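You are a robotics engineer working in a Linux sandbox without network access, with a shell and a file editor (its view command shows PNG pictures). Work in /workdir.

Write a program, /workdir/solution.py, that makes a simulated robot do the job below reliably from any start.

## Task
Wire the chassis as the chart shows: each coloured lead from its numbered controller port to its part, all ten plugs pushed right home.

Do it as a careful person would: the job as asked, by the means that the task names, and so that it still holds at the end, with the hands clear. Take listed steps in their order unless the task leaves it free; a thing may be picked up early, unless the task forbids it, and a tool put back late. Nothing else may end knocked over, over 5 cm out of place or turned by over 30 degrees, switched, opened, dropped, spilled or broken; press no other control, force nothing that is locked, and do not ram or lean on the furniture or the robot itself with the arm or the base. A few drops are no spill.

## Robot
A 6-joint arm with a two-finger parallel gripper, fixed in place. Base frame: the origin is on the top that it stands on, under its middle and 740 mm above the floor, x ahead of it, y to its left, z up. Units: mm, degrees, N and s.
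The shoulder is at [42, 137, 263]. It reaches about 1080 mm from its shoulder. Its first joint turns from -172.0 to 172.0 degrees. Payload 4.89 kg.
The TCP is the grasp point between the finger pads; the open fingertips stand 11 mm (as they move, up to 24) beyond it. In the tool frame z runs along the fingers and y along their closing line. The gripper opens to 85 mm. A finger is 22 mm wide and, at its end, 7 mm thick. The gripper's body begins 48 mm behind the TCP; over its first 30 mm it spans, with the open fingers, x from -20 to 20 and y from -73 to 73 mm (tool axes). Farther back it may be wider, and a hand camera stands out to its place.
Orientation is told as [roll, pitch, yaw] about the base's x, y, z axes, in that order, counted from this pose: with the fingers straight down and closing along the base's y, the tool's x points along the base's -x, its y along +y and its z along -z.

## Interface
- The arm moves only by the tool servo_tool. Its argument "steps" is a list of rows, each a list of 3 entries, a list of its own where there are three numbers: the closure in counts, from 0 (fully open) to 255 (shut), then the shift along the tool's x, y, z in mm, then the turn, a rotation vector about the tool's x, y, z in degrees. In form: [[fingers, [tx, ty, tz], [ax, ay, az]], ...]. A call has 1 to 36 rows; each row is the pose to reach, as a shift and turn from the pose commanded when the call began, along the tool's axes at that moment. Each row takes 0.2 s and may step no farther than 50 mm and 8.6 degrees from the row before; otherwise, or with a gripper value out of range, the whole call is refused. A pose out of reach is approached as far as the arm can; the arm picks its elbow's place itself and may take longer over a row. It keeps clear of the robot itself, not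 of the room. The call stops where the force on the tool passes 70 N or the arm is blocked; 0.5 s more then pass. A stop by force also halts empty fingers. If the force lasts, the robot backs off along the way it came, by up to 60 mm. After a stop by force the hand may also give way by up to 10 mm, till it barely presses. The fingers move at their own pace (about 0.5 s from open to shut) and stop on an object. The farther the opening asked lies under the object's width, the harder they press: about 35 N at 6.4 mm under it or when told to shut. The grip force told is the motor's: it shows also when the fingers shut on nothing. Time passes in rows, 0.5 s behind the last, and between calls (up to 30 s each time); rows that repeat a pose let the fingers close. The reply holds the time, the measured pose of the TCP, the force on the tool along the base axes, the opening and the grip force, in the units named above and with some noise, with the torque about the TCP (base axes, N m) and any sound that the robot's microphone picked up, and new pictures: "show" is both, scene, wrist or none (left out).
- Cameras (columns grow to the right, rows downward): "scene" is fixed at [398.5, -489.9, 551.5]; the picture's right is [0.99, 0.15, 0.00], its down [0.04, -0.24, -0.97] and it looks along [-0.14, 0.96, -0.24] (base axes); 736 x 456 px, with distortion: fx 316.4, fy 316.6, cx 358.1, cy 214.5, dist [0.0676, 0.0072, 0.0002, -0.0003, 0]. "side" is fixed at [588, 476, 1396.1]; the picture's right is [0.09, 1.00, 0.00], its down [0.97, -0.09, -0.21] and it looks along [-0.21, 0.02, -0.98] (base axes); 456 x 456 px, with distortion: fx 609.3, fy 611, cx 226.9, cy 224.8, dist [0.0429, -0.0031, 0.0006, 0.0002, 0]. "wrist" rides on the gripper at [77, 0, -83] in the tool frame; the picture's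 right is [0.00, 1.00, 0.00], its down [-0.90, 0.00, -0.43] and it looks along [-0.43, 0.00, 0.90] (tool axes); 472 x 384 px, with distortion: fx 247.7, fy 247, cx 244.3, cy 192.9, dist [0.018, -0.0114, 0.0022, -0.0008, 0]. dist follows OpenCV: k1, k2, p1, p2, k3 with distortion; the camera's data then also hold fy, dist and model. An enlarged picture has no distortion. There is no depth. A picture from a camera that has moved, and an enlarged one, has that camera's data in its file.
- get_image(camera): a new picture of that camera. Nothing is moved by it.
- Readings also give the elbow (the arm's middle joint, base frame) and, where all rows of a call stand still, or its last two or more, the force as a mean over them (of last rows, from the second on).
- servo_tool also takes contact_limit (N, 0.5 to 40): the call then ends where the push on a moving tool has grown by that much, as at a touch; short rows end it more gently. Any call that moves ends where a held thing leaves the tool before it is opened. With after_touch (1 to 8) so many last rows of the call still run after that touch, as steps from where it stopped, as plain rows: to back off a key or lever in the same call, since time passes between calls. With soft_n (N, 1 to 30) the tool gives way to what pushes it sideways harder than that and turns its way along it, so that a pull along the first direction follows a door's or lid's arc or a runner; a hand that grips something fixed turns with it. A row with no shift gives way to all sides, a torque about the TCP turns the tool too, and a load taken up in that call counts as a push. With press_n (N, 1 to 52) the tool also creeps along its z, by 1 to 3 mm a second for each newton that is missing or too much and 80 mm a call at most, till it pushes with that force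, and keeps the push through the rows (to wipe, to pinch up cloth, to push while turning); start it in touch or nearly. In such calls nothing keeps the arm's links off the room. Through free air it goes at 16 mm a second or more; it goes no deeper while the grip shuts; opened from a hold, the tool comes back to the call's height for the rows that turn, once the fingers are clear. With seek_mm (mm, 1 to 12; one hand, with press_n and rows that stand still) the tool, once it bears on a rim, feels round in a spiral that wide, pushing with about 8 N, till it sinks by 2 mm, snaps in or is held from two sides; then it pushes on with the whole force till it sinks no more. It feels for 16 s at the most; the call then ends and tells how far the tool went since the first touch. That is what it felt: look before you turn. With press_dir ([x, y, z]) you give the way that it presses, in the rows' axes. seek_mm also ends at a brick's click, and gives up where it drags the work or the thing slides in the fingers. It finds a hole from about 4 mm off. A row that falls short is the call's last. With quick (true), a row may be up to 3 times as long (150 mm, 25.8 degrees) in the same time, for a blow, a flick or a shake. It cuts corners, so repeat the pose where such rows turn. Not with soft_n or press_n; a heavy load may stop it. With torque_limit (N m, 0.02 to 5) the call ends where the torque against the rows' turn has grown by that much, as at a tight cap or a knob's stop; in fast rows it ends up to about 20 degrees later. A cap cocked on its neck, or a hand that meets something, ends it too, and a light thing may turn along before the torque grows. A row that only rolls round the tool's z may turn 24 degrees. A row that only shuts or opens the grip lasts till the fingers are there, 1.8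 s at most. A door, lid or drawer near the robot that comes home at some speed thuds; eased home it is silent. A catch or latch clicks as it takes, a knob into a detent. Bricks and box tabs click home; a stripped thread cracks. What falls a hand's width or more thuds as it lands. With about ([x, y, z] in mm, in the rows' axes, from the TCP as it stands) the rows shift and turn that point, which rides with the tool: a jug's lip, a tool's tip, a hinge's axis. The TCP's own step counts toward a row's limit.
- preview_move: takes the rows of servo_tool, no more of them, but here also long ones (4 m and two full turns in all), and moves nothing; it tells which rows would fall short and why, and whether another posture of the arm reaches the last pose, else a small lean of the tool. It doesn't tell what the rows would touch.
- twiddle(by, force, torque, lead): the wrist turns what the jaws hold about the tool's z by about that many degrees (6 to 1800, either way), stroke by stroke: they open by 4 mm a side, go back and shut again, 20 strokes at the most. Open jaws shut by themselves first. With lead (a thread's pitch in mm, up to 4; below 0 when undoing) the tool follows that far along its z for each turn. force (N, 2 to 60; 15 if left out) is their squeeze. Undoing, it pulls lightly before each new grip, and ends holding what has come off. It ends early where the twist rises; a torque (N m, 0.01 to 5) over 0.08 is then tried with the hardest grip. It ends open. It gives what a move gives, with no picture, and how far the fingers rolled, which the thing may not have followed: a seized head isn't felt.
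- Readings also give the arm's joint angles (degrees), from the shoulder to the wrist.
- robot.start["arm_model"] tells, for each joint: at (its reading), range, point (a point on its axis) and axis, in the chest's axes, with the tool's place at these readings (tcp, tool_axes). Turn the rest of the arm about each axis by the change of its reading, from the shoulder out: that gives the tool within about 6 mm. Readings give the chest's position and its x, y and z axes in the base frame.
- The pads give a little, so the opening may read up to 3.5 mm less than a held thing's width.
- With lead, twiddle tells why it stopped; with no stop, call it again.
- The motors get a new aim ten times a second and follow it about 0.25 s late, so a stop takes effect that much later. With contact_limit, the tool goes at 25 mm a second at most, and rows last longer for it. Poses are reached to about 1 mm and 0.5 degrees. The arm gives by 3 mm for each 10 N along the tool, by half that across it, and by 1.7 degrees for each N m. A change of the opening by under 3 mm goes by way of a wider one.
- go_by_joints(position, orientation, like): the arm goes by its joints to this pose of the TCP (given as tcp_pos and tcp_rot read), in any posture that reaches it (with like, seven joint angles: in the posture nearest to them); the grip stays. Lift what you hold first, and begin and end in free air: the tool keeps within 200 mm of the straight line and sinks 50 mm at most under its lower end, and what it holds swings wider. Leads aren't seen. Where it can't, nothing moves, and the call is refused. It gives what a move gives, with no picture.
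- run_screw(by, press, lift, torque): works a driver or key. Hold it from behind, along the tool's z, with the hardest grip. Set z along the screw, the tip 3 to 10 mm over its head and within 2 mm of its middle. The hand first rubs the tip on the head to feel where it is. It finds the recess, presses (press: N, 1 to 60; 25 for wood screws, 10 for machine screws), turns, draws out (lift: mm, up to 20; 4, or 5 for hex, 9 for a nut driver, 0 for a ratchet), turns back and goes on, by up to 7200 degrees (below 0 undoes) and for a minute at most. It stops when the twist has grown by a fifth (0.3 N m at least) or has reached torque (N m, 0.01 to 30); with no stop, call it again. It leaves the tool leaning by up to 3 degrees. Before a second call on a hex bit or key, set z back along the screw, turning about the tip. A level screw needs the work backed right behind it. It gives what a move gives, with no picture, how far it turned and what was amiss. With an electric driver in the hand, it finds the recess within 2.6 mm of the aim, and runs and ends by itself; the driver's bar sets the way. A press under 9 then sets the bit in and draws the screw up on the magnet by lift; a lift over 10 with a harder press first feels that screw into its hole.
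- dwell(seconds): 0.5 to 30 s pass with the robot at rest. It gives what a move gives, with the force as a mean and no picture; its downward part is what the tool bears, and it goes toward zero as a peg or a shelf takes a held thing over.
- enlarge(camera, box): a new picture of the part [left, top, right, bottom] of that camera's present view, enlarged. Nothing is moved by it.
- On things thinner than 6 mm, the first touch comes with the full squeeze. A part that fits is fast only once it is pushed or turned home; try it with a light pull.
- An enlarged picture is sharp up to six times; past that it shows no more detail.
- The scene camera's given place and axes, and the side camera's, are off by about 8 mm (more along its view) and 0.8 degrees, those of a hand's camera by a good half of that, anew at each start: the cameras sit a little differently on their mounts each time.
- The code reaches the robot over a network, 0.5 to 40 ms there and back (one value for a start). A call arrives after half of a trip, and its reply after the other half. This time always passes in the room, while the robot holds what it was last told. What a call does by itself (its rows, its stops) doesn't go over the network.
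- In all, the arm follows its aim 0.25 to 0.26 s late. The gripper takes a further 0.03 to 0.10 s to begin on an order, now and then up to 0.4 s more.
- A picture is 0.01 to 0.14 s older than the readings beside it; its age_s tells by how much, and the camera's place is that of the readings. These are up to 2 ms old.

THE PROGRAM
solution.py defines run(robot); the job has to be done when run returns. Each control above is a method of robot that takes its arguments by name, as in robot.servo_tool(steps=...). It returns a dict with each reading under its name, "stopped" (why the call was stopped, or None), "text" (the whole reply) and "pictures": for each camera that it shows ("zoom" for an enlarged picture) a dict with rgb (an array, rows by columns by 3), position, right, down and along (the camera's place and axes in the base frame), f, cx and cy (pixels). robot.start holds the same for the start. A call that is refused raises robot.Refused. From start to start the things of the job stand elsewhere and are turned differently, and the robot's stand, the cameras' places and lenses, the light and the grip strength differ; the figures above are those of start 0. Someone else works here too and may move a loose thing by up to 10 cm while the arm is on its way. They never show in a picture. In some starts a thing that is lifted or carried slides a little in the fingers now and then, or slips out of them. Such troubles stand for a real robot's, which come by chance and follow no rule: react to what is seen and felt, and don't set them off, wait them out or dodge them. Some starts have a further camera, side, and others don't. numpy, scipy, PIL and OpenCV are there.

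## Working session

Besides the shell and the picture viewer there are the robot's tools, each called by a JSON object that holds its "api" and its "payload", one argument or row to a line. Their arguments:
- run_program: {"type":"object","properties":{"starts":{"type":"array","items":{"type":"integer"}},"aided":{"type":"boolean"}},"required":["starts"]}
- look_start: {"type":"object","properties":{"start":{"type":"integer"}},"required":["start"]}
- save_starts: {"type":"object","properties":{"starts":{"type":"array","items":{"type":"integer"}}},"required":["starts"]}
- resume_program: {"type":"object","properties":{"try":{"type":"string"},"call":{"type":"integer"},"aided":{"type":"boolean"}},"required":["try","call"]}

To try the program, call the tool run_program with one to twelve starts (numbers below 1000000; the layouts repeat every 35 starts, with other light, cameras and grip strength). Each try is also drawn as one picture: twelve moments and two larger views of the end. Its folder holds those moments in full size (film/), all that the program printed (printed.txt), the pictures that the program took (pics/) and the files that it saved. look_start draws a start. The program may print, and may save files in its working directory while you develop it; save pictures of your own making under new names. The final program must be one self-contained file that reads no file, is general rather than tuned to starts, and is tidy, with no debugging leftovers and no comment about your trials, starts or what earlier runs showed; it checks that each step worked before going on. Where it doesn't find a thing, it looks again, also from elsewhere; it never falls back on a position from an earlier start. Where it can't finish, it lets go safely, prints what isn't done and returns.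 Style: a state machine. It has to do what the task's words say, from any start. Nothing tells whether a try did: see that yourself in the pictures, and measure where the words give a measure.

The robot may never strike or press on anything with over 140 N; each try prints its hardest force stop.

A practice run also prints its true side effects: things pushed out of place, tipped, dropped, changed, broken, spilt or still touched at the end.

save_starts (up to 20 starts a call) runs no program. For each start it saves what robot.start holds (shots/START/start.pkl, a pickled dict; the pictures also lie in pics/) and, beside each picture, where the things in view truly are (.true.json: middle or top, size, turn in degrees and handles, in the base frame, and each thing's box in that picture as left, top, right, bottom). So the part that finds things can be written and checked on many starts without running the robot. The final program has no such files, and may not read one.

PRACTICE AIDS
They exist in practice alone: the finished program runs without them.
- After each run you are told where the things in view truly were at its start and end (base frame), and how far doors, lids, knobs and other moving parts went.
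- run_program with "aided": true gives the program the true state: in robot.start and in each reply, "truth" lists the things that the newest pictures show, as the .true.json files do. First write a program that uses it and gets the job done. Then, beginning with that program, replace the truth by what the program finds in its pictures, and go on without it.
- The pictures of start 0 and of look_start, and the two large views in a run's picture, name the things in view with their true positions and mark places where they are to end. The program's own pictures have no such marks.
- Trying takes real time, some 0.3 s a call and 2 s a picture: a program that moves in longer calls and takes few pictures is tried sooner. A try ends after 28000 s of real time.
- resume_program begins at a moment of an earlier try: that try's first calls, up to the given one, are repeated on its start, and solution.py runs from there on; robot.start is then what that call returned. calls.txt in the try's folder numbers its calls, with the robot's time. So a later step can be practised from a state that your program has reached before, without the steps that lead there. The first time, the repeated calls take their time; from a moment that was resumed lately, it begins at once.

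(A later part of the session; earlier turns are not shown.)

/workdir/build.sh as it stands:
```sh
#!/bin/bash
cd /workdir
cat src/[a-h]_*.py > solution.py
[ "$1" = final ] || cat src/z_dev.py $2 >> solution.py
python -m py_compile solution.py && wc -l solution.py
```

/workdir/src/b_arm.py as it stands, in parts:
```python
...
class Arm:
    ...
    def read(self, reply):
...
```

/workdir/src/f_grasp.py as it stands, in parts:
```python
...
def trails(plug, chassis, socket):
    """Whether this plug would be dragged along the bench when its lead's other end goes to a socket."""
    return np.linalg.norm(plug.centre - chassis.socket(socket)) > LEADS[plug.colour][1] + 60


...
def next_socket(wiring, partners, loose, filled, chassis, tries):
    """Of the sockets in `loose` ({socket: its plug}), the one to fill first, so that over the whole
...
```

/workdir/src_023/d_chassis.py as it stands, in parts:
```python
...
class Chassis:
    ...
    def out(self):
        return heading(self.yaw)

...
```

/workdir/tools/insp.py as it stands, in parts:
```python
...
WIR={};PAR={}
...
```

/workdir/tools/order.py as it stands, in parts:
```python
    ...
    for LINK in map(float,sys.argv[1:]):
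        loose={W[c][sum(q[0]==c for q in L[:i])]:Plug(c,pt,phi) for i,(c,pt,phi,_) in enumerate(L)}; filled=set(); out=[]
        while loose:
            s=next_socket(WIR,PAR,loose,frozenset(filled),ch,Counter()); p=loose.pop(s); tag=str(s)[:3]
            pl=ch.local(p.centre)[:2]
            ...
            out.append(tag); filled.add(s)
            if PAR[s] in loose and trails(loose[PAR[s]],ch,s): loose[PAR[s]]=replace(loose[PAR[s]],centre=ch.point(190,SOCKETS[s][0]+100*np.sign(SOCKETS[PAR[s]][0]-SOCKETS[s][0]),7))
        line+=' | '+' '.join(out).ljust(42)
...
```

```bash
cd /workdir; cat src/a_head.py src/b_arm.py src/f_cables.py
```

```text
"""Wire the chassis as its chart shows.

All seeing is done with the wrist camera, which is first calibrated on the row of sockets.
The job is a state machine (class Job); each state checks its own result and names the next.
Units: mm, degrees, N.
"""
import itertools
from collections import Counter
from dataclasses import dataclass, replace
from functools import lru_cache

import cv2
import numpy as np
from scipy import ndimage
from scipy.optimize import least_squares, minimize
from scipy.sparse.csgraph import connected_components
from scipy.spatial.distance import cdist
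from scipy.spatial.transform import Rotation

# ------------------------------------------------------------------ the parts

# Each socket's place along the chassis' front, counted from port 3, and its kind.
SOCKETS = {
    "FAN": (-242.0, "round"), "SWITCH": (-160.0, "flat"),
    1: (-72.0, "flat"), 2: (-36.0, "round"), 3: (0.0, "round"), 4: (36.0, "flat"), 5: (72.0, "flat"),
    "SENSOR": (143.0, "flat"), "DISPLAY": (213.0, "flat"), "POWER": (293.0, "round"),
}
SOCKET_HEIGHT = 48.0
BENCH_DEPTH = 275.0  # before the chassis' front
HOLE_AREA = {"round": 33.0, "flat": 117.0}

# The chassis' bulk as ranges (before its front, along it, above the bench): the parts and the tray.
CHASSIS_BULK = (((-120, 1), (-295, 338), (0, 114)), ((-120, 12), (-335, 375), (0, 20)))

# Each lead's kind of plug and its cable's length.
LEADS = {"yellow": ("flat", 230.0), "white": ("flat", 230.0), "blue": ("flat", 260.0),
         "black": ("round", 330.0), "red": ("round", 370.0)}
PLUG_LENGTH, PLUG_HEIGHT, RELIEF_LENGTH, CABLE_RADIUS = 28.0, 14.0, 10.0, 1.9
PLUG_WIDTH = {"round": 14.0, "flat": 17.0}
TIP_LENGTH = {"round": 10.0, "flat": 13.0}

UP = np.array([0.0, 0.0, 1.0])


def heading(angle):
    """The level unit vector at this angle from the base's x."""
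    return np.array([np.cos(np.radians(angle)), np.sin(np.radians(angle)), 0.0])


def wrap(angle):
    return (angle + 180.0) % 360.0 - 180.0


def ramp(value, zero, one):
    return np.clip((value - zero) / (one - zero), 0, 1)


def corners(ranges):
    return np.array(list(itertools.product(*ranges)), float)


def turn(yaw, roll, pitch):
    return Rotation.from_euler("ZXY", [yaw, roll, pitch], degrees=True).as_matrix()


def angles_of(matrix):
    """Yaw, roll and pitch as `turn` takes them."""
    return Rotation.from_matrix(matrix).as_euler("ZXY", degrees=True)


# ------------------------------------------------------------------ the arm

FINGERS_DOWN = np.diag([1.0, -1.0, -1.0])
ARM_ROOT = np.array([60.0, 0.0, 263.0])
SHOULDER_SIDE, UPPER_ARM, FOREARM = 138.0, 425.0, 392.0
WRIST_BACK, WRIST_SIDE, WRIST_LINK, WRIST_RADIUS = 242.0, 134.0, 100.0, 60.0
ROLL_JOINT_LIMIT, LEAST_SPAN = 170.0, 180.0
EASY_REACH = 860.0
ELBOW_LIMIT = -72.0  # a wall stands close behind the robot
OPEN, SHUT = 85.0, 0.0
FINGER_REACH, FINGER_HALF_WIDTH, PAD_THICKNESS, FINGER_THICKNESS = 24.0, 11.0, 7.0, 14.0


def finger_boxes(opening):
    """The pads, their backings and the knuckles, as ranges along the tool's axes."""
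    end = FINGER_REACH - 13 * (opening / OPEN) ** 2
    half, gap = FINGER_HALF_WIDTH, opening / 2
    one = [((-half, half), (gap, gap + PAD_THICKNESS), (end - 38, end)),
           ((-half, half), (gap, gap + FINGER_THICKNESS), (end - 38, end - 8)),
           ((-19, 19), (gap, gap + 26), (-48, end - 38))]
    return one + [(x, (-y[1], -y[0]), z) for x, y, z in one]


@dataclass(frozen=True)
class Pose:
    """A pose of the TCP. The camera stands out toward `yaw`, which counts on through whole turns;
    `tilt` leans the hand toward the camera's side and `roll` across that."""
    pos: np.ndarray
    yaw: float
    tilt: float = 0.0
    roll: float = 0.0

    @property
    def axes(self):
        return turn(self.yaw, self.roll, self.tilt) @ FINGERS_DOWN

    def place(self, points):
        """Where points given in the tool's frame lie."""
        return self.pos + points @ self.axes.T

    def shifted(self, by):
        return replace(self, pos=self.pos + by)

    def at_height(self, z):
        return replace(self, pos=np.array([self.pos[0], self.pos[1], z]))

    def toward(self, other, share):
        return Pose(self.pos + share * (other.pos - self.pos), self.yaw + share * (other.yaw - self.yaw),
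                    self.tilt + share * (other.tilt - self.tilt), self.roll + share * (other.roll - self.roll))

    def posture(self):
        """The elbow's x, the last joint's angle and the ends of the wrist's housings in this pose;
        None where it is out of reach."""
        x, _, z = self.axes.T
        wrist = self.pos - WRIST_BACK * z - ARM_ROOT
        radius = np.hypot(wrist[0], wrist[1])
        if radius < 1.3 * WRIST_SIDE:
            return None
        base = np.degrees(np.arctan2(wrist[1], wrist[0]) - np.arcsin(WRIST_SIDE / radius))
        ahead, across = heading(base), heading(base + 90)
        link = np.cross(across, z)
        link /= np.linalg.norm(link)
        out, up = (wrist + WRIST_LINK * link) @ ahead, (wrist + WRIST_LINK * link)[2]
        span = np.hypot(out, up)
        if not LEAST_SPAN < span < UPPER_ARM + FOREARM - 15:
            return None
        lean = np.arctan2(out, up) - np.arccos((UPPER_ARM ** 2 + span ** 2 - FOREARM ** 2) / (2 * UPPER_ARM * span))
        elbow = ARM_ROOT + SHOULDER_SIDE * across + UPPER_ARM * np.sin(lean) * ahead
        upright = base - 180 - self.yaw
        roll = upright + wrap(np.degrees(np.arctan2(np.cross(link, x) @ z, link @ x)) - upright)
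        ends = np.array([np.zeros(3), 1.6 * WRIST_LINK * link, WRIST_LINK * link - WRIST_SIDE * across])
        return elbow[0], roll, ARM_ROOT + wrist + ends

    def reachable(self):
        posture = self.posture()
        return posture is not None and posture[0] > ELBOW_LIMIT and abs(posture[1]) < ROLL_JOINT_LIMIT


def rows_along(way, step=45.0, swing=8.0):
    """The poses that follow the first of `way`, at most `step` mm and `swing` degrees apart."""
    poses = []
    for a, b in zip(way, way[1:]):
        angle = np.linalg.norm([b.yaw - a.yaw, b.tilt - a.tilt, b.roll - a.roll])
        if abs(a.roll) > 3 or abs(b.roll) > 3:
            angle *= 1.3
        count = max(1, int(np.ceil(max(np.linalg.norm(b.pos - a.pos) / step, angle / swing))))
        poses += [a.toward(b, k / count) for k in range(1, count + 1)]
    return poses


def passable(way):
    return all(pose.reachable() for pose in rows_along(way, 45.0, 30.0))


class Arm:
    """Moves through poses given in the base frame, and keeps the last readings."""

    def __init__(self, robot):
        self.robot = robot
        self.opening, self.heard = OPEN, ""
        self.read(robot.start)

    def read(self, reply):
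        self.reply = reply
        self.heard += str(reply.get("heard", ""))
        rot = Rotation.from_euler("xyz", reply["tcp_rot"], degrees=True).as_matrix()
        yaw, roll, tilt = angles_of(rot @ np.diag([-1.0, 1.0, -1.0]) @ FINGERS_DOWN)
        joints = reply["joint angles"]
        upright = joints[0] - 180 - joints[-1]
        self.pose = Pose(np.array(reply["tcp_pos"], float), upright + wrap(yaw - upright), tilt, roll)
        return reply

    @property
    def width(self):
        return self.reply["grip_width"]

    def has_heard(self, sound):
        """Whether this sound came since it was last asked for."""
        before, self.heard = self.heard, self.heard.replace(sound, "")
        return sound in before

    def send(self, poses, **options):
        """One call through these poses. Returns why it stopped early, or None."""
        start, axes = self.pose.pos, self.pose.axes
        closure = int(round(np.clip(255 * (1 - self.opening / OPEN), 0, 255)))
        rows = [[closure, (axes.T @ (p.pos - start)).tolist(),
                 Rotation.from_matrix(axes.T @ p.axes).as_rotvec(degrees=True).tolist()] for p in poses]
        return self.read(self.robot.servo_tool(steps=rows, show="none", **options))["stopped"]

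    def move(self, *way, step=45.0, swing=8.0, rest=0, **options):
        """Go through the poses of `way` in rows of at most `step` mm and `swing` degrees, then
        stand for `rest` rows. Returns why it stopped early, or None."""
        poses = rows_along((self.pose,) + way, step, swing)
        poses += poses[-1:] * rest
        while poses:
            count = 1
            while count < min(36, len(poses)) and abs(poses[count].yaw - self.pose.yaw) < 160:
                count += 1
            stopped = self.send(poses[:count], **options)
            poses = poses[count:]
            if stopped:
                return stopped
            if poses:
                bridge = rows_along((self.pose, poses[0]), 49.0, 8.4)
                if len(bridge) > 3:
                    return "the arm fell behind"
                poses[:1] = bridge
        return None

    def settle(self, pose, within=0.5, tries=3):
        """Correct what is left of a move, till the TCP is this near the pose."""
        for _ in range(tries):
            if np.linalg.norm(pose.pos - self.pose.pos) <= within or self.move(pose, step=10.0):
                break

    def grip(self, opening):
        self.opening = opening
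        self.send([self.pose] * 3)


# ------------------------------------------------------------------ seeing cables

@dataclass(frozen=True)
class Clutter:
    """Points on the middle lines of the cables round a plug, which of them are on the plug's own
    lead, and points in other plugs."""
    strands: np.ndarray
    own: np.ndarray
    lumps: np.ndarray

    def seen_from(self, origin, yaw):
        """The same in a level frame."""
        axes = turn(yaw, 0, 0)
        return Clutter((self.strands - origin) @ axes, self.own, (self.lumps - origin) @ axes)


def middle_lines(share, scale):
    """The pixels on the middle lines of the cables in a colour's share. `scale` is pixels to the mm."""
    sigma = 1.2 * scale
    smooth = cv2.GaussianBlur(share, (0, 0), sigma)
    gy, gx = np.gradient(smooth)
    (gxy, gxx), gyy = np.gradient(gx), np.gradient(gy, axis=0)
    bend = (gxx + gyy - np.hypot(gxx - gyy, 2 * gxy)) / 2
    across = np.arctan2(-2 * gxy, gyy - gxx) / 2
    slope = gx * np.cos(across) + gy * np.sin(across)
    return (smooth > 0.3) & (bend * sigma ** 2 < -0.11) & (np.abs(slope) < -0.6 * bend)


def trace_strands(sights, lines, blind, bench):
    """Lift each sight's middle lines into space, to the height at which the other sights agree.
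    `blind` marks where a sight couldn't show such a line."""
    heights = bench + np.arange(CABLE_RADIUS - 0.75, 66, 0.75)
    gaps = [cv2.distanceTransform((~line).astype(np.uint8), cv2.DIST_L2, 5) for line in lines]
    strands = [np.zeros((0, 3))]
    for sight, line in zip(sights, lines):
        pixels = np.argwhere(line)[::2, ::-1]
        if not len(pixels):
            continue
        rays, place = sight.view.rays(pixels), sight.view.place
        points = place + rays[:, None] * ((heights - place[2]) / np.minimum(rays[:, 2:], -0.1))[..., None]
        misfit = np.zeros(points.shape[:2])
        for other, gap, unseen in zip(sights, gaps, blind):
            if other is not sight:
                at = other.view.project(points)
                hidden = sample(unseen, at, True) | ((sample(other.others, at, 0) > 0.5) & (heights < bench + 11))
                apart = sample(gap, at, 99) / other.scale(points)
                misfit += np.minimum(apart, np.where(hidden, 1.2, 2.0)) ** 2 / (len(sights) - 1)
        flat = points[:, 0, :2]
        weights = np.exp(-0.5 * (cdist(flat, flat) / 3.0) ** 2)
        misfit = weights @ misfit / weights.sum(axis=1, keepdims=True)
        rows, best = np.arange(len(points)), (misfit + 0.004 * heights).argmin(axis=1)
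        strands.append(points[rows, best][(misfit[rows, best] < 1.1) & (weights.sum(axis=1) > 3.5)])
    return np.vstack(strands)


def without_specks(points):
    """The points that join up into lengths of cable, thinned out to about one to the millimetre."""
    if not len(points):
        return points
    points = points[np.unique(np.round(points / 1.6), axis=0, return_index=True)[1]]
    count, labels = connected_components(cdist(points, points) < 3.5)
    lengths = np.array([np.linalg.norm(np.ptp(points[labels == label], axis=0)) for label in range(count)])
    return points[lengths[labels] > 9]


def find_clutter(sights, chassis, plug):
    """The cables and the other plugs round a plug."""
    side = np.arange(-90.0, 91.0, 3.0)
    grid = plug.centre * [1, 1, 0] + corners([side, side, chassis.bench + np.array([4.0, 8.0, 12.0])])
    lines, blind, thick = ({colour: [] for colour in (*LEADS, "metal")} for _ in range(3))
    for sight in sights:
        scale = sight.scale(plug.centre)
        itself = np.zeros(sight.known.shape, np.uint8)
        window, marks = sight.outline(plug)
        itself[window] = marks > 0
        itself = cv2.dilate(itself, disc(4 * scale)) > 0
        for colour in thick:
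            shown = sight.known & ~(itself & (colour in (plug.colour, "metal")))
            share = sight.shares[colour] * shown
            least = 4.5 if colour == "metal" else 8.0
            solid = cv2.morphologyEx((share > 0.5).astype(np.uint8), cv2.MORPH_OPEN, disc(least * scale))
            thick[colour].append(sample(solid, sight.view.project(grid), 0))
            lines[colour].append(middle_lines(share, scale) & (solid == 0))
            blind[colour].append(~shown | (solid > 0))

    strands = {}
    for colour in LEADS:
        points = trace_strands(sights, lines[colour], blind[colour], chassis.bench)
        local = (points - plug.centre) @ plug.axes
        tip, body = (np.all((local > piece.min(axis=0) - margin) & (local < piece.max(axis=0) + margin), axis=1)
                     for piece, margin in zip(plug_shape(plug.kind), (3.0 if colour == "white" else 1.0, 1.0)))
        strands[colour] = without_specks(points[~tip & ~body])
    own = np.concatenate([np.full(len(points), colour == plug.colour) for colour, points in strands.items()])
    lumps = np.any([np.all(solid, axis=0) for solid in thick.values()], axis=0)
    return Clutter(np.vstack(list(strands.values())), own, grid[lumps])
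```

```bash
cd /workdir; cat src/f_grasp.py
```

```text
# ------------------------------------------------------------------ taking hold of a plug

CLEAR_HEIGHT, CARRY_HEIGHT, CARRY_OUT, DRAG_HEIGHT = 135.0, 76.0, 135.0, 3.0
HAND_BOXES = [((-20, 20), (-66, 66), (-80, -48)), ((-40, 40), (-45, 45), (-150, -80)),
              ((55, 99), (-22, 22), (-110, -72))]
# Where the fingers may come down, along a plug and across it, to push a cable aside on their way to it.
ENTRIES = [(0, 0), (-12, 0), (12, 0), (-24, 0), (24, 0), (-36, 0), (36, 0), (50, 0)] + [
    (along, side * across) for along, across in ((0, 14), (0, 28), (0, 42), (-22, 22), (22, 22)) for side in (-1, 1)]
# A cable this far above a plug's middle can lie over it.
RAISED = 4.0
MOST_TILT = 42.0
BY_CABLE, IN_SOCKET = ("by cable",), ("in socket",)


@dataclass(frozen=True)
class Hold:
    """How a plug sits in the hand: `lean` is the hand's lean toward the cable when the plug is
    level, `centre` the plug's in the tool frame. `flipped` has the camera on the tip's side."""
    flipped: bool
    lean: float
    centre: np.ndarray

    @staticmethod
    def planned(flipped, lean, back, rise):
        """The hold with the fingertips' middle so far behind and above the plug's centre."""
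        hold = Hold(flipped, lean, np.zeros(3))
        axes = hold.pose(np.zeros(3), 0.0).axes
        return replace(hold, centre=FINGER_REACH * UP - axes.T @ [back, 0.0, rise])

    def pose(self, centre, yaw, pitch=0.0, roll=0.0):
        """The hand's pose that puts the plug so."""
        side = -1 if self.flipped else 1
        pose = Pose(np.zeros(3), yaw - 180 * self.flipped, side * (self.lean + pitch), side * roll)
        return pose.shifted(centre - pose.place(self.centre))

    def yaw(self, pose):
        return pose.yaw + 180 * self.flipped


@dataclass(frozen=True)
class Grasp:
    """The fingers come down at the first pose of `way` and shut at its last. The shift `escape` then
    draws the plug out from under other cables; `free` tells that it may be carried on from there."""
    hold: Hold
    way: list
    opening: float
    escape: np.ndarray
    free: bool
    manner: tuple


def hand_points(pose, opening):
    boxes = finger_boxes(opening) + HAND_BOXES
    return pose.place(np.vstack([corners([np.linspace(*span, 4) for span in box]) for box in boxes]))


def hand_is_clear(pose, opening, chassis, filled):
    """Whether the hand and the wrist keep off the bench, the chassis and the plugs in its sockets."""
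    plugs = [((0, PLUG_LENGTH + RELIEF_LENGTH), SOCKETS[name][0] + np.array([-9, 9]), SOCKET_HEIGHT + np.array([-7, 7]))
             for name in filled]
    low, high = np.moveaxis(np.array(list(CHASSIS_BULK) + plugs), 2, 0)
    for points, margin in ((hand_points(pose, opening), 1.5), (pose.posture()[2], WRIST_RADIUS)):
        points = chassis.local(points)[:, None]
        if points[..., 2].min() < margin - 1 or np.all((points > low - margin) & (points < high + margin), axis=2).any():
            return False
    return True


def can_enter(way, opening, chassis, filled):
    return (way[0].at_height(CLEAR_HEIGHT).reachable()
            and all(pose.reachable() and hand_is_clear(pose, opening, chassis, filled) for pose in way))


def approach(hold, chassis, socket, kind):
    """The last poses of a plug's way, down to just before its socket."""
    near = PLUG_LENGTH / 2 + TIP_LENGTH[kind]
    return [hold.pose(chassis.point(near + gap, SOCKETS[socket][0], up), chassis.yaw)
            for gap, up in ((24, CARRY_HEIGHT), (14, SOCKET_HEIGHT + 2), (5, SOCKET_HEIGHT))]


def carry_way(hold, start, chassis, socket, kind):
    """From the bench up, along the chassis over the other leads, and down before a socket."""
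    _, along, up = chassis.local(start.place(hold.centre))
    goal = SOCKETS[socket][0]
    way = [start.shifted(max(CARRY_HEIGHT - up, 0) * UP)]
    if abs(goal - along) > 150:
        way.append(hold.pose(chassis.point(CARRY_OUT, goal + 70 * np.sign(along - goal), CARRY_HEIGHT), chassis.yaw))
    return way + approach(hold, chassis, socket, kind)


def hoist_way(hold, start, chassis, socket, other_end):
    """Up till the whole lead hangs, and down before a socket so that its other end is drawn out flat."""
    goal, length = SOCKETS[socket][0], LEADS[other_end.colour][1]
    side, top = np.sign(chassis.local(other_end.centre)[1] - goal), length + 60
    way = [start.shifted((top - chassis.local(start.place(hold.centre))[2]) * UP)]
    way += [hold.pose(chassis.point(out, goal + side * along, up), chassis.yaw)
            for out, along, up in ((150, length - 30, top), (85, 0.4 * length, 0.7 * top), (65, 25, 110))]
    return way + approach(hold, chassis, socket, other_end.kind)


def trails(plug, chassis, socket):
    """Whether this plug would be dragged along the bench when its lead's other end goes to a socket."""
    return np.linalg.norm(plug.centre - chassis.socket(socket)) > LEADS[plug.colour][1] + 60


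def finger_frame(points, tips, tilt):
    """How far points lie behind the fingers' middle, beside it and up from their tips."""
    x, y, z = (points - tips).T
    sine, cosine = np.sin(np.radians(tilt)), np.cos(np.radians(tilt))
    return x * cosine - z * sine, np.abs(y), x * sine + z * cosine


def among_fingers(points, tips, tilt, opening, margin):
    """Which points lie in the fingers or between them."""
    behind, beside, up = finger_frame(points, tips, tilt)
    outer = opening / 2 + np.interp(up + margin, (7, 9, 36, 44), (PAD_THICKNESS, FINGER_THICKNESS, FINGER_THICKNESS, 24))
    return (up > -margin) & (np.abs(behind) < FINGER_HALF_WIDTH + margin + 1) & (beside < outer + margin)


def steps_to(end):
    return np.linspace(np.zeros(3), end, 2 + int(np.linalg.norm(end) / 8))


def entry_cost(near, tips, tilt, opening, entry):
    """What the fingers disturb on their way to a plug, and whether a raised cable gets between them."""
    slide = [tips + entry * [0, 0, 1] + step for step in steps_to(entry * [1, 1, 0])]
    struck, pushed = [], []
    for points, margin in ((near.strands, CABLE_RADIUS), (near.lumps, 0.0)):
        met = [among_fingers(points, place, tilt, opening, margin) for place in [tips] + slide]
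        struck.append(met[-1] | (met[0] & ~met[1]))
        pushed.append(np.array(met[1:]) & ~struck[-1])
    x, y, z = near.strands.T
    other = (z > RAISED) | ~near.own | (np.abs(y) > np.where(x > PLUG_LENGTH / 2, 5, 0))
    caught = np.sum(struck[0] & (z > RAISED) & ~(near.own & (x > PLUG_LENGTH / 2 + 9) & (np.abs(y) < 5)))
    cost = (0.06 * np.sum(struck[0] & other) + 0.25 * np.sum(pushed[0][:, other].any(axis=1))
            + 0.25 * struck[1].sum() + 0.04 * pushed[1].any(axis=0).sum()
            + 0.02 * np.linalg.norm(entry) + 0.06 * max(entry[0] - 12, 0))
    return cost, caught > 1


def escapes(plug, near, chassis, tilt, anchor):
    """The level shifts that a held plug could make, in its own frame, as (cost, clear, shift).
    `clear` tells that no cable is in the way or lies over it afterwards."""
    tips, width = np.array([3.0, 0.0, -2.0]), PLUG_WIDTH[plug.kind]
    x, y, z = near.strands.T
    raised = near.strands[(z > RAISED) & ~(near.own & (x > PLUG_LENGTH / 2) & (np.abs(y) < 0.35 * x))]
    nose = -PLUG_LENGTH / 2 - TIP_LENGTH[plug.kind]
    reach = None if anchor is None else max(np.linalg.norm(plug.centre - anchor), LEADS[plug.colour][1])

    def over(shift, margin):
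        behind, beside, _ = finger_frame(raised, tips + shift, tilt)
        ahead = raised[:, 0] - shift[0]
        half = width / 2 + np.where(ahead > -FINGER_HALF_WIDTH, FINGER_THICKNESS - 3, 0)
        return np.sum((ahead > nose - margin) & (behind < FINGER_HALF_WIDTH + 2 * margin) & (beside < half + margin)) > 1

    found = []
    for shift in [np.zeros(3)] + [radius * heading(angle) for radius in (12, 24, 38, 54, 72) for angle in range(0, 360, 20)]:
        centre = plug.centre + turn(plug.yaw, 0, 0) @ shift
        out, before = chassis.local(centre)[0], chassis.local(plug.centre)[0]
        if out < min(before, 60) or out > max(before, 215) or (reach and np.linalg.norm(centre - anchor) > reach + 1):
            continue
        met = np.array([among_fingers(raised, tips + step, tilt, width, CABLE_RADIUS).sum() > 1 for step in steps_to(shift)])
        pushing = np.cumsum(met & (np.cumsum(~met) > 0)) > 0
        bumped = np.any([np.all(np.abs(near.lumps - step)[:, :2] < (22, 14), axis=1) for step in steps_to(shift)], axis=0)
        cost = (0.02 * np.linalg.norm(shift) + 0.6 * pushing.sum() + 0.15 * met.sum() + min(0.01 * bumped.sum(), 1)
                + 2 * over(shift, 3) + 0.6 * over(shift, 8) + 0.3 * over(shift, 15)
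                + 0.018 * max(np.linalg.norm((centre - ARM_ROOT)[:2]) - EASY_REACH, 0))
        found.append((cost, not (over(shift, 3) or pushing.any()), shift))
    return sorted(found, key=lambda each: each[0])


def hand_at(plug, lean, tips, flipped, yaw, roll):
    """The hand's pose with the fingertips' middle at `tips` in the plug's level frame, and its hold."""
    hold = Hold.planned(flipped, lean + plug.pitch, tips[0], tips[2] + abs(roll) / 5)
    pose = hold.pose(plug.centre, yaw, roll=roll)
    return pose, Hold(flipped, lean, hold.centre)


def plan_grasp(plug, yaws, clutter, chassis, filled, socket, anchor, failed):
    """The grasp that disturbs least, or None. `yaws` are the plug's yaw as it may be counted on its way
    to the socket, the best first; `anchor` is where its other end is plugged in, and `failed` counts
    the manners that have gone wrong."""
    level, near = turn(plug.yaw, 0, 0), clutter.seen_from(plug.centre, plug.yaw)
    raised = near.strands[near.strands[:, 2] > RAISED]
    width = np.ptp((plug.pieces()[1] @ level)[:, 1])
    floor = max(chassis.bench - plug.centre[2], -PLUG_HEIGHT / 2 - 1.5)
    choices = []
    for lean in (15, 8, 25, 35, -8, -25):
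        tilt = lean + plug.pitch
        stances = [stance for stance in itertools.product((False, True), yaws, (0, 13, -13))
                   if can_enter([hand_at(plug, lean, (3, 0, 2), *stance)[0]], width + 4, chassis, filled)]
        if not stances or abs(tilt) > MOST_TILT:
            continue
        ways_out = escapes(plug, near, chassis, tilt, anchor)
        for back, low, slack, (along, across) in itertools.product((1, 5), (1.8, 4.8), (7, 4), ENTRIES):
            tips = np.array([back, 0, floor + low + FINGER_HALF_WIDTH * abs(np.sin(np.radians(tilt)))])
            entry = np.array([along, across, PLUG_HEIGHT / 2 + 3.5 - floor - low if across else 0.0])
            cost, caught = entry_cost(near, tips, tilt, width + slack, entry)
            manner = (lean, low, along, across)
            cost += 3 * failed[manner] + 0.03 * abs(lean - 15) + 0.1 * back + 0.15 * low - 0.15 * slack
            # A cable that was pushed aside must be left the way the fingers came.
            leaning = not caught and among_fingers(raised, tips, tilt, width, 0).sum() > 1
            usable = [way for way in ways_out
                      if not leaning or way[2] @ entry > 0.7 * np.linalg.norm(way[2]) * np.hypot(along, across)]
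            onward = [way for way in usable if way[1] and lean > 0 and not caught]
            aside = [way for way in usable if np.linalg.norm(way[2]) > 30]
            for free, ways, extra in ((True, onward, 0), (False, aside, 3 + 2 * caught)):
                for flipped, yaw, roll in stances if ways else ():
                    total = cost + ways[0][0] + extra + 3 * yaws.index(yaw) * free + 0.1 * abs(roll)
                    total += 0.3 * flipped + 3 * failed[flipped]
                    choices.append((total, (lean, tips, flipped, yaw, roll), entry,
                                    (width + slack + abs(roll) / 5, level @ ways[0][2], free, manner)))

    for _, placing, entry, rest in sorted(choices, key=lambda choice: choice[0]):
        pose, hold = hand_at(plug, *placing)
        grasp = Grasp(hold, [pose.shifted(level @ entry), pose.shifted(entry[2] * UP), pose], *rest)
        out = pose.shifted(grasp.escape)
        if (can_enter(grasp.way + [out], grasp.opening, chassis, filled)
                and (not grasp.free or passable([out] + carry_way(hold, out, chassis, socket, plug.kind)))):
            return grasp
    return None


def plan_pull(plug, clutter, chassis, filled):
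    """A grasp of the plug's cable, by which the plug is drawn into the open; None if there is none."""
    cable = clutter.strands[clutter.own]
    relief = plug.pieces()[2].mean(axis=0)
    choices = []
    for point in cable[::4]:
        piece, far = cable[np.linalg.norm(cable - point, axis=1) < 9], np.linalg.norm(point - relief)
        if len(piece) < 10 or far < 25 or (point - relief) @ heading(plug.yaw) < 0.5 * far:
            continue
        x, y, _ = np.linalg.svd(piece - piece.mean(axis=0))[2][0]
        yaw = chassis.yaw + wrap(2 * (np.degrees(np.arctan2(y, x)) - chassis.yaw)) / 2
        near = clutter.seen_from(point, yaw)
        tips = max(chassis.bench + 0.7 - point[2], -8) * UP
        cost = (0.02 * far + 0.1 * among_fingers(near.strands[~near.own], tips, 0, 14, CABLE_RADIUS + 2).sum()
                + 0.25 * among_fingers(near.lumps, tips, 0, 14, 0).sum())
        choices += [(cost + abs(each + 60) / 500, Pose(point + tips + FINGER_REACH * UP, each)) for each in (yaw, yaw - 180)]
    for _, pose in sorted(choices, key=lambda each: each[0]):
        escape = 60 * heading(plug.yaw) * (heading(plug.yaw) @ chassis.out > 0) + 60 * chassis.out
        escape *= min(75 / np.linalg.norm(escape), max(235 - chassis.local(pose.pos)[0], 0) / (escape @ chassis.out))
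        if can_enter([pose, pose.shifted(escape)], 14, chassis, filled):
            return Grasp(Hold(False, 0, FINGER_REACH * UP), [pose], 14, escape, False, BY_CABLE)
    return None


# ------------------------------------------------------------------ the order of work

def overhang(socket, end, length):
    """Points (out, along) under the first half of a cable that loops from a socket to a place."""
    start = np.array([PLUG_LENGTH + RELIEF_LENGTH, SOCKETS[socket][0]])
    t = np.linspace(0, 1, 41)[:, None]
    loops = [start + (3 - 2 * t) * t * t * (end - start) + 3 * t * (1 - t) * [bulge, 0] for bulge in range(40, 300, 10)]
    loop = min(loops, key=lambda loop: abs(np.linalg.norm(np.diff(loop, axis=0), axis=1).sum() - length))
    return np.vstack([start - [20, 0], loop[:21]])


def next_socket(wiring, partners, loose, filled, chassis, tries):
    """Of the sockets in `loose` ({socket: its plug}), the one to fill first, so that over the whole
    order as few plugs as can be come to lie under wired leads or within their loops. A lead that has
    to be lifted whole comes down on top of the others, and is finished before they are moved."""
    places = {name: chassis.local(plug.centre)[:2] for name, plug in loose.items()}
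    lifted = {name for name, plug in loose.items() if trails(plug, chassis, partners[name])}

    @lru_cache(maxsize=None)
    def hanging(name, closed):
        partner, length = partners[name], LEADS[wiring[name]][1]
        if closed or partner not in loose or partner in lifted:
            return overhang(name, np.array([PLUG_LENGTH + RELIEF_LENGTH, SOCKETS[partner][0]]), length)
        points = overhang(name, places[partner] + [PLUG_LENGTH / 2 + RELIEF_LENGTH, 0], length)
        return points[points[:, 0] < 150]

    @lru_cache(maxsize=None)
    def covered(name, *lead):
        points = hanging(*lead)
        apart = np.linalg.norm(points - places[name], axis=1)
        return np.max((1 + 3 * ramp(points[:, 0], 80, 45)) * ramp(apart, 42, 18))

    @lru_cache(maxsize=None)
    def penned(name, *lead):
        out, along = (hanging(*lead) - places[name]).T
        return np.max(ramp(np.abs(along), 35, 15) * ramp(out, -35, -10))

    def beside(name, other):
        """Whether a socket lies outside another lead's loop."""
        return (SOCKETS[other][0] > SOCKETS[name][0]) == (SOCKETS[partners[other]][0] > SOCKETS[name][0])

    def cost(name, done):
        partner, wired = partners[name], done | filled
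        leads = [(other, partners[other] in wired) for other in wired - {partner}]
        total = 0.15 * sum(not closed for _, closed in leads)
        if not (name in lifted and partner in done):
            total += sum(covered(name, *lead) + penned(name, *lead) * (0.3 + 1.5 * beside(name, lead[0]))
                         for lead in leads)
        if partner in loose and partner not in done:
            side = np.sign(SOCKETS[partner][0] - SOCKETS[name][0])
            total += 2.5 * ramp(side * (places[partner][1] - SOCKETS[name][0]), 0, -80)
            if partner in lifted:
                total += 2 * sum(max(penned(name, *lead), penned(partner, *lead)) for lead in leads)
        return total

    @lru_cache(maxsize=None)
    def rest(done):
        left = [name for name in loose if name not in done]
        on_top = [name for name in left if name in lifted and partners[name] in done]
        return min((cost(name, done) + rest(done | {name}) for name in on_top or left), default=0.0)

    return min(loose, key=lambda name: cost(name, frozenset()) + rest(frozenset({name})) + 1.5 * max(tries[name] - 2, 0))
```

```bash
cd /workdir; python - <<'E'
s=open('tools/order.py').read()
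s=s.replace("filled=set(); out=[]","filled=set(); out=[]; top=None")
s=s.replace("s=next_socket(WIR,PAR,loose,frozenset(filled),ch,Counter());","s=top if top in loose else next_socket(WIR,PAR,loose,frozenset(filled),ch,Counter());")
s=s.replace("if PAR[s] in loose and trails(loose[PAR[s]],ch,s): loose","if PAR[s] in loose and trails(loose[PAR[s]],ch,s): top=PAR[s]; out[-1]+='^'; loose")
open('tools/order.py','w').write(s)
E
./build.sh; python tools/order.py 0
```

```text
1685 solution.py
0   | FAN 3 2 SWI^ 1 POW SEN^ 4 5^ DIS          
1   | FAN 3 2 SWI^ 1 POW SEN^ 4 5 DIS           
2   | FAN 2 3* SWI^ 1 POW SEN@^ 4 5 DIS         
3   | FAN 3 2 SWI^ 1 POW SEN^ 4 5 DIS           
4   | FAN 3 2 SWI^ 1 5 DIS POW SEN^ 4           
5   | FAN 3 2 SWI^ 1 5 POW DIS SEN^ 4           
6   | FAN 3 2 SWI^ 1 POW SEN^ 4 5 DIS           
7   | FAN 3 SWI^ 1 POW 2 SEN^ 4 5^ DIS          
8   | FAN 3 2 SWI^ 1 POW SEN^ 4 5 DIS           
9   | FAN 2 3* SWI^ 1 POW SEN^ 4 5^ DIS         
10  | 3 SWI^ 1 POW 5 DIS SEN^ 4 FAN@@ 2         
11  | FAN 3 2 SWI^ 1 POW SEN^ 4 5^ DIS          
12  | 5^ DIS POW^ 3 2 SWI^ 1 SEN^ 4 FAN         
13  | FAN 3 2 SWI^ 1 POW SEN^ 4 5* DIS          
14  | FAN 3 2 SWI^ 1 5 DIS POW SEN^ 4           
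15  | 3 SWI^ 1 POW SEN*^ 4 FAN@@ 2 5* DIS       
16  | 2 3 FAN SWI^ 1 POW SEN^ 4 5^ DIS          
17  | 3 2 SWI^ 1 POW SEN^ 4 FAN 5* DIS          
18  | 3 SWI^ 1 5 POW DIS SEN^ 4 FAN* 2          
19  | FAN 3 2 SWI^ 1 5^ DIS POW SEN^ 4          
20  | FAN 3 SWI^ 1 POW 2 SEN^ 4 5* DIS          
21  | FAN SWI^ 1 3 POW 2 SEN^ 4 5^ DIS          
22  | 2 3 FAN SWI^ 1 POW SEN^ 4 5^ DIS          
23  | FAN 3 SWI^ 1 POW 2 SEN^ 4 5* DIS          
24  | FAN 3 2 SWI^ 1 POW SEN^ 4 5^ DIS          
25  | FAN 3 2 SWI^ 1 POW SEN^ 4 5^ DIS          
26  | 3 2 SWI^ 1 5 DIS POW SEN^ 4 FAN           
27  | FAN 3 2 SWI^ 1 5 POW DIS SEN^ 4           
28  | FAN 3 2 SWI^ 1 5 DIS POW SEN^ 4           
29  | FAN 3 SWI^ 1 POW 2 SEN^ 4 5 DIS           
30  | FAN 3 2 SWI^ 1 POW SEN^ 4 5^ DIS          
31  | 2 3 FAN SWI^ 1 POW SEN^ 4 5^ DIS          
32  | FAN 3 2 SWI^ 1 POW SEN^ 4 5 DIS           
33  | FAN 3 2 SWI^ 1 POW SEN^ 4 5 DIS           
34  | FAN 3 2 SWI^ 1 POW SEN^ 4 5 DIS           
```

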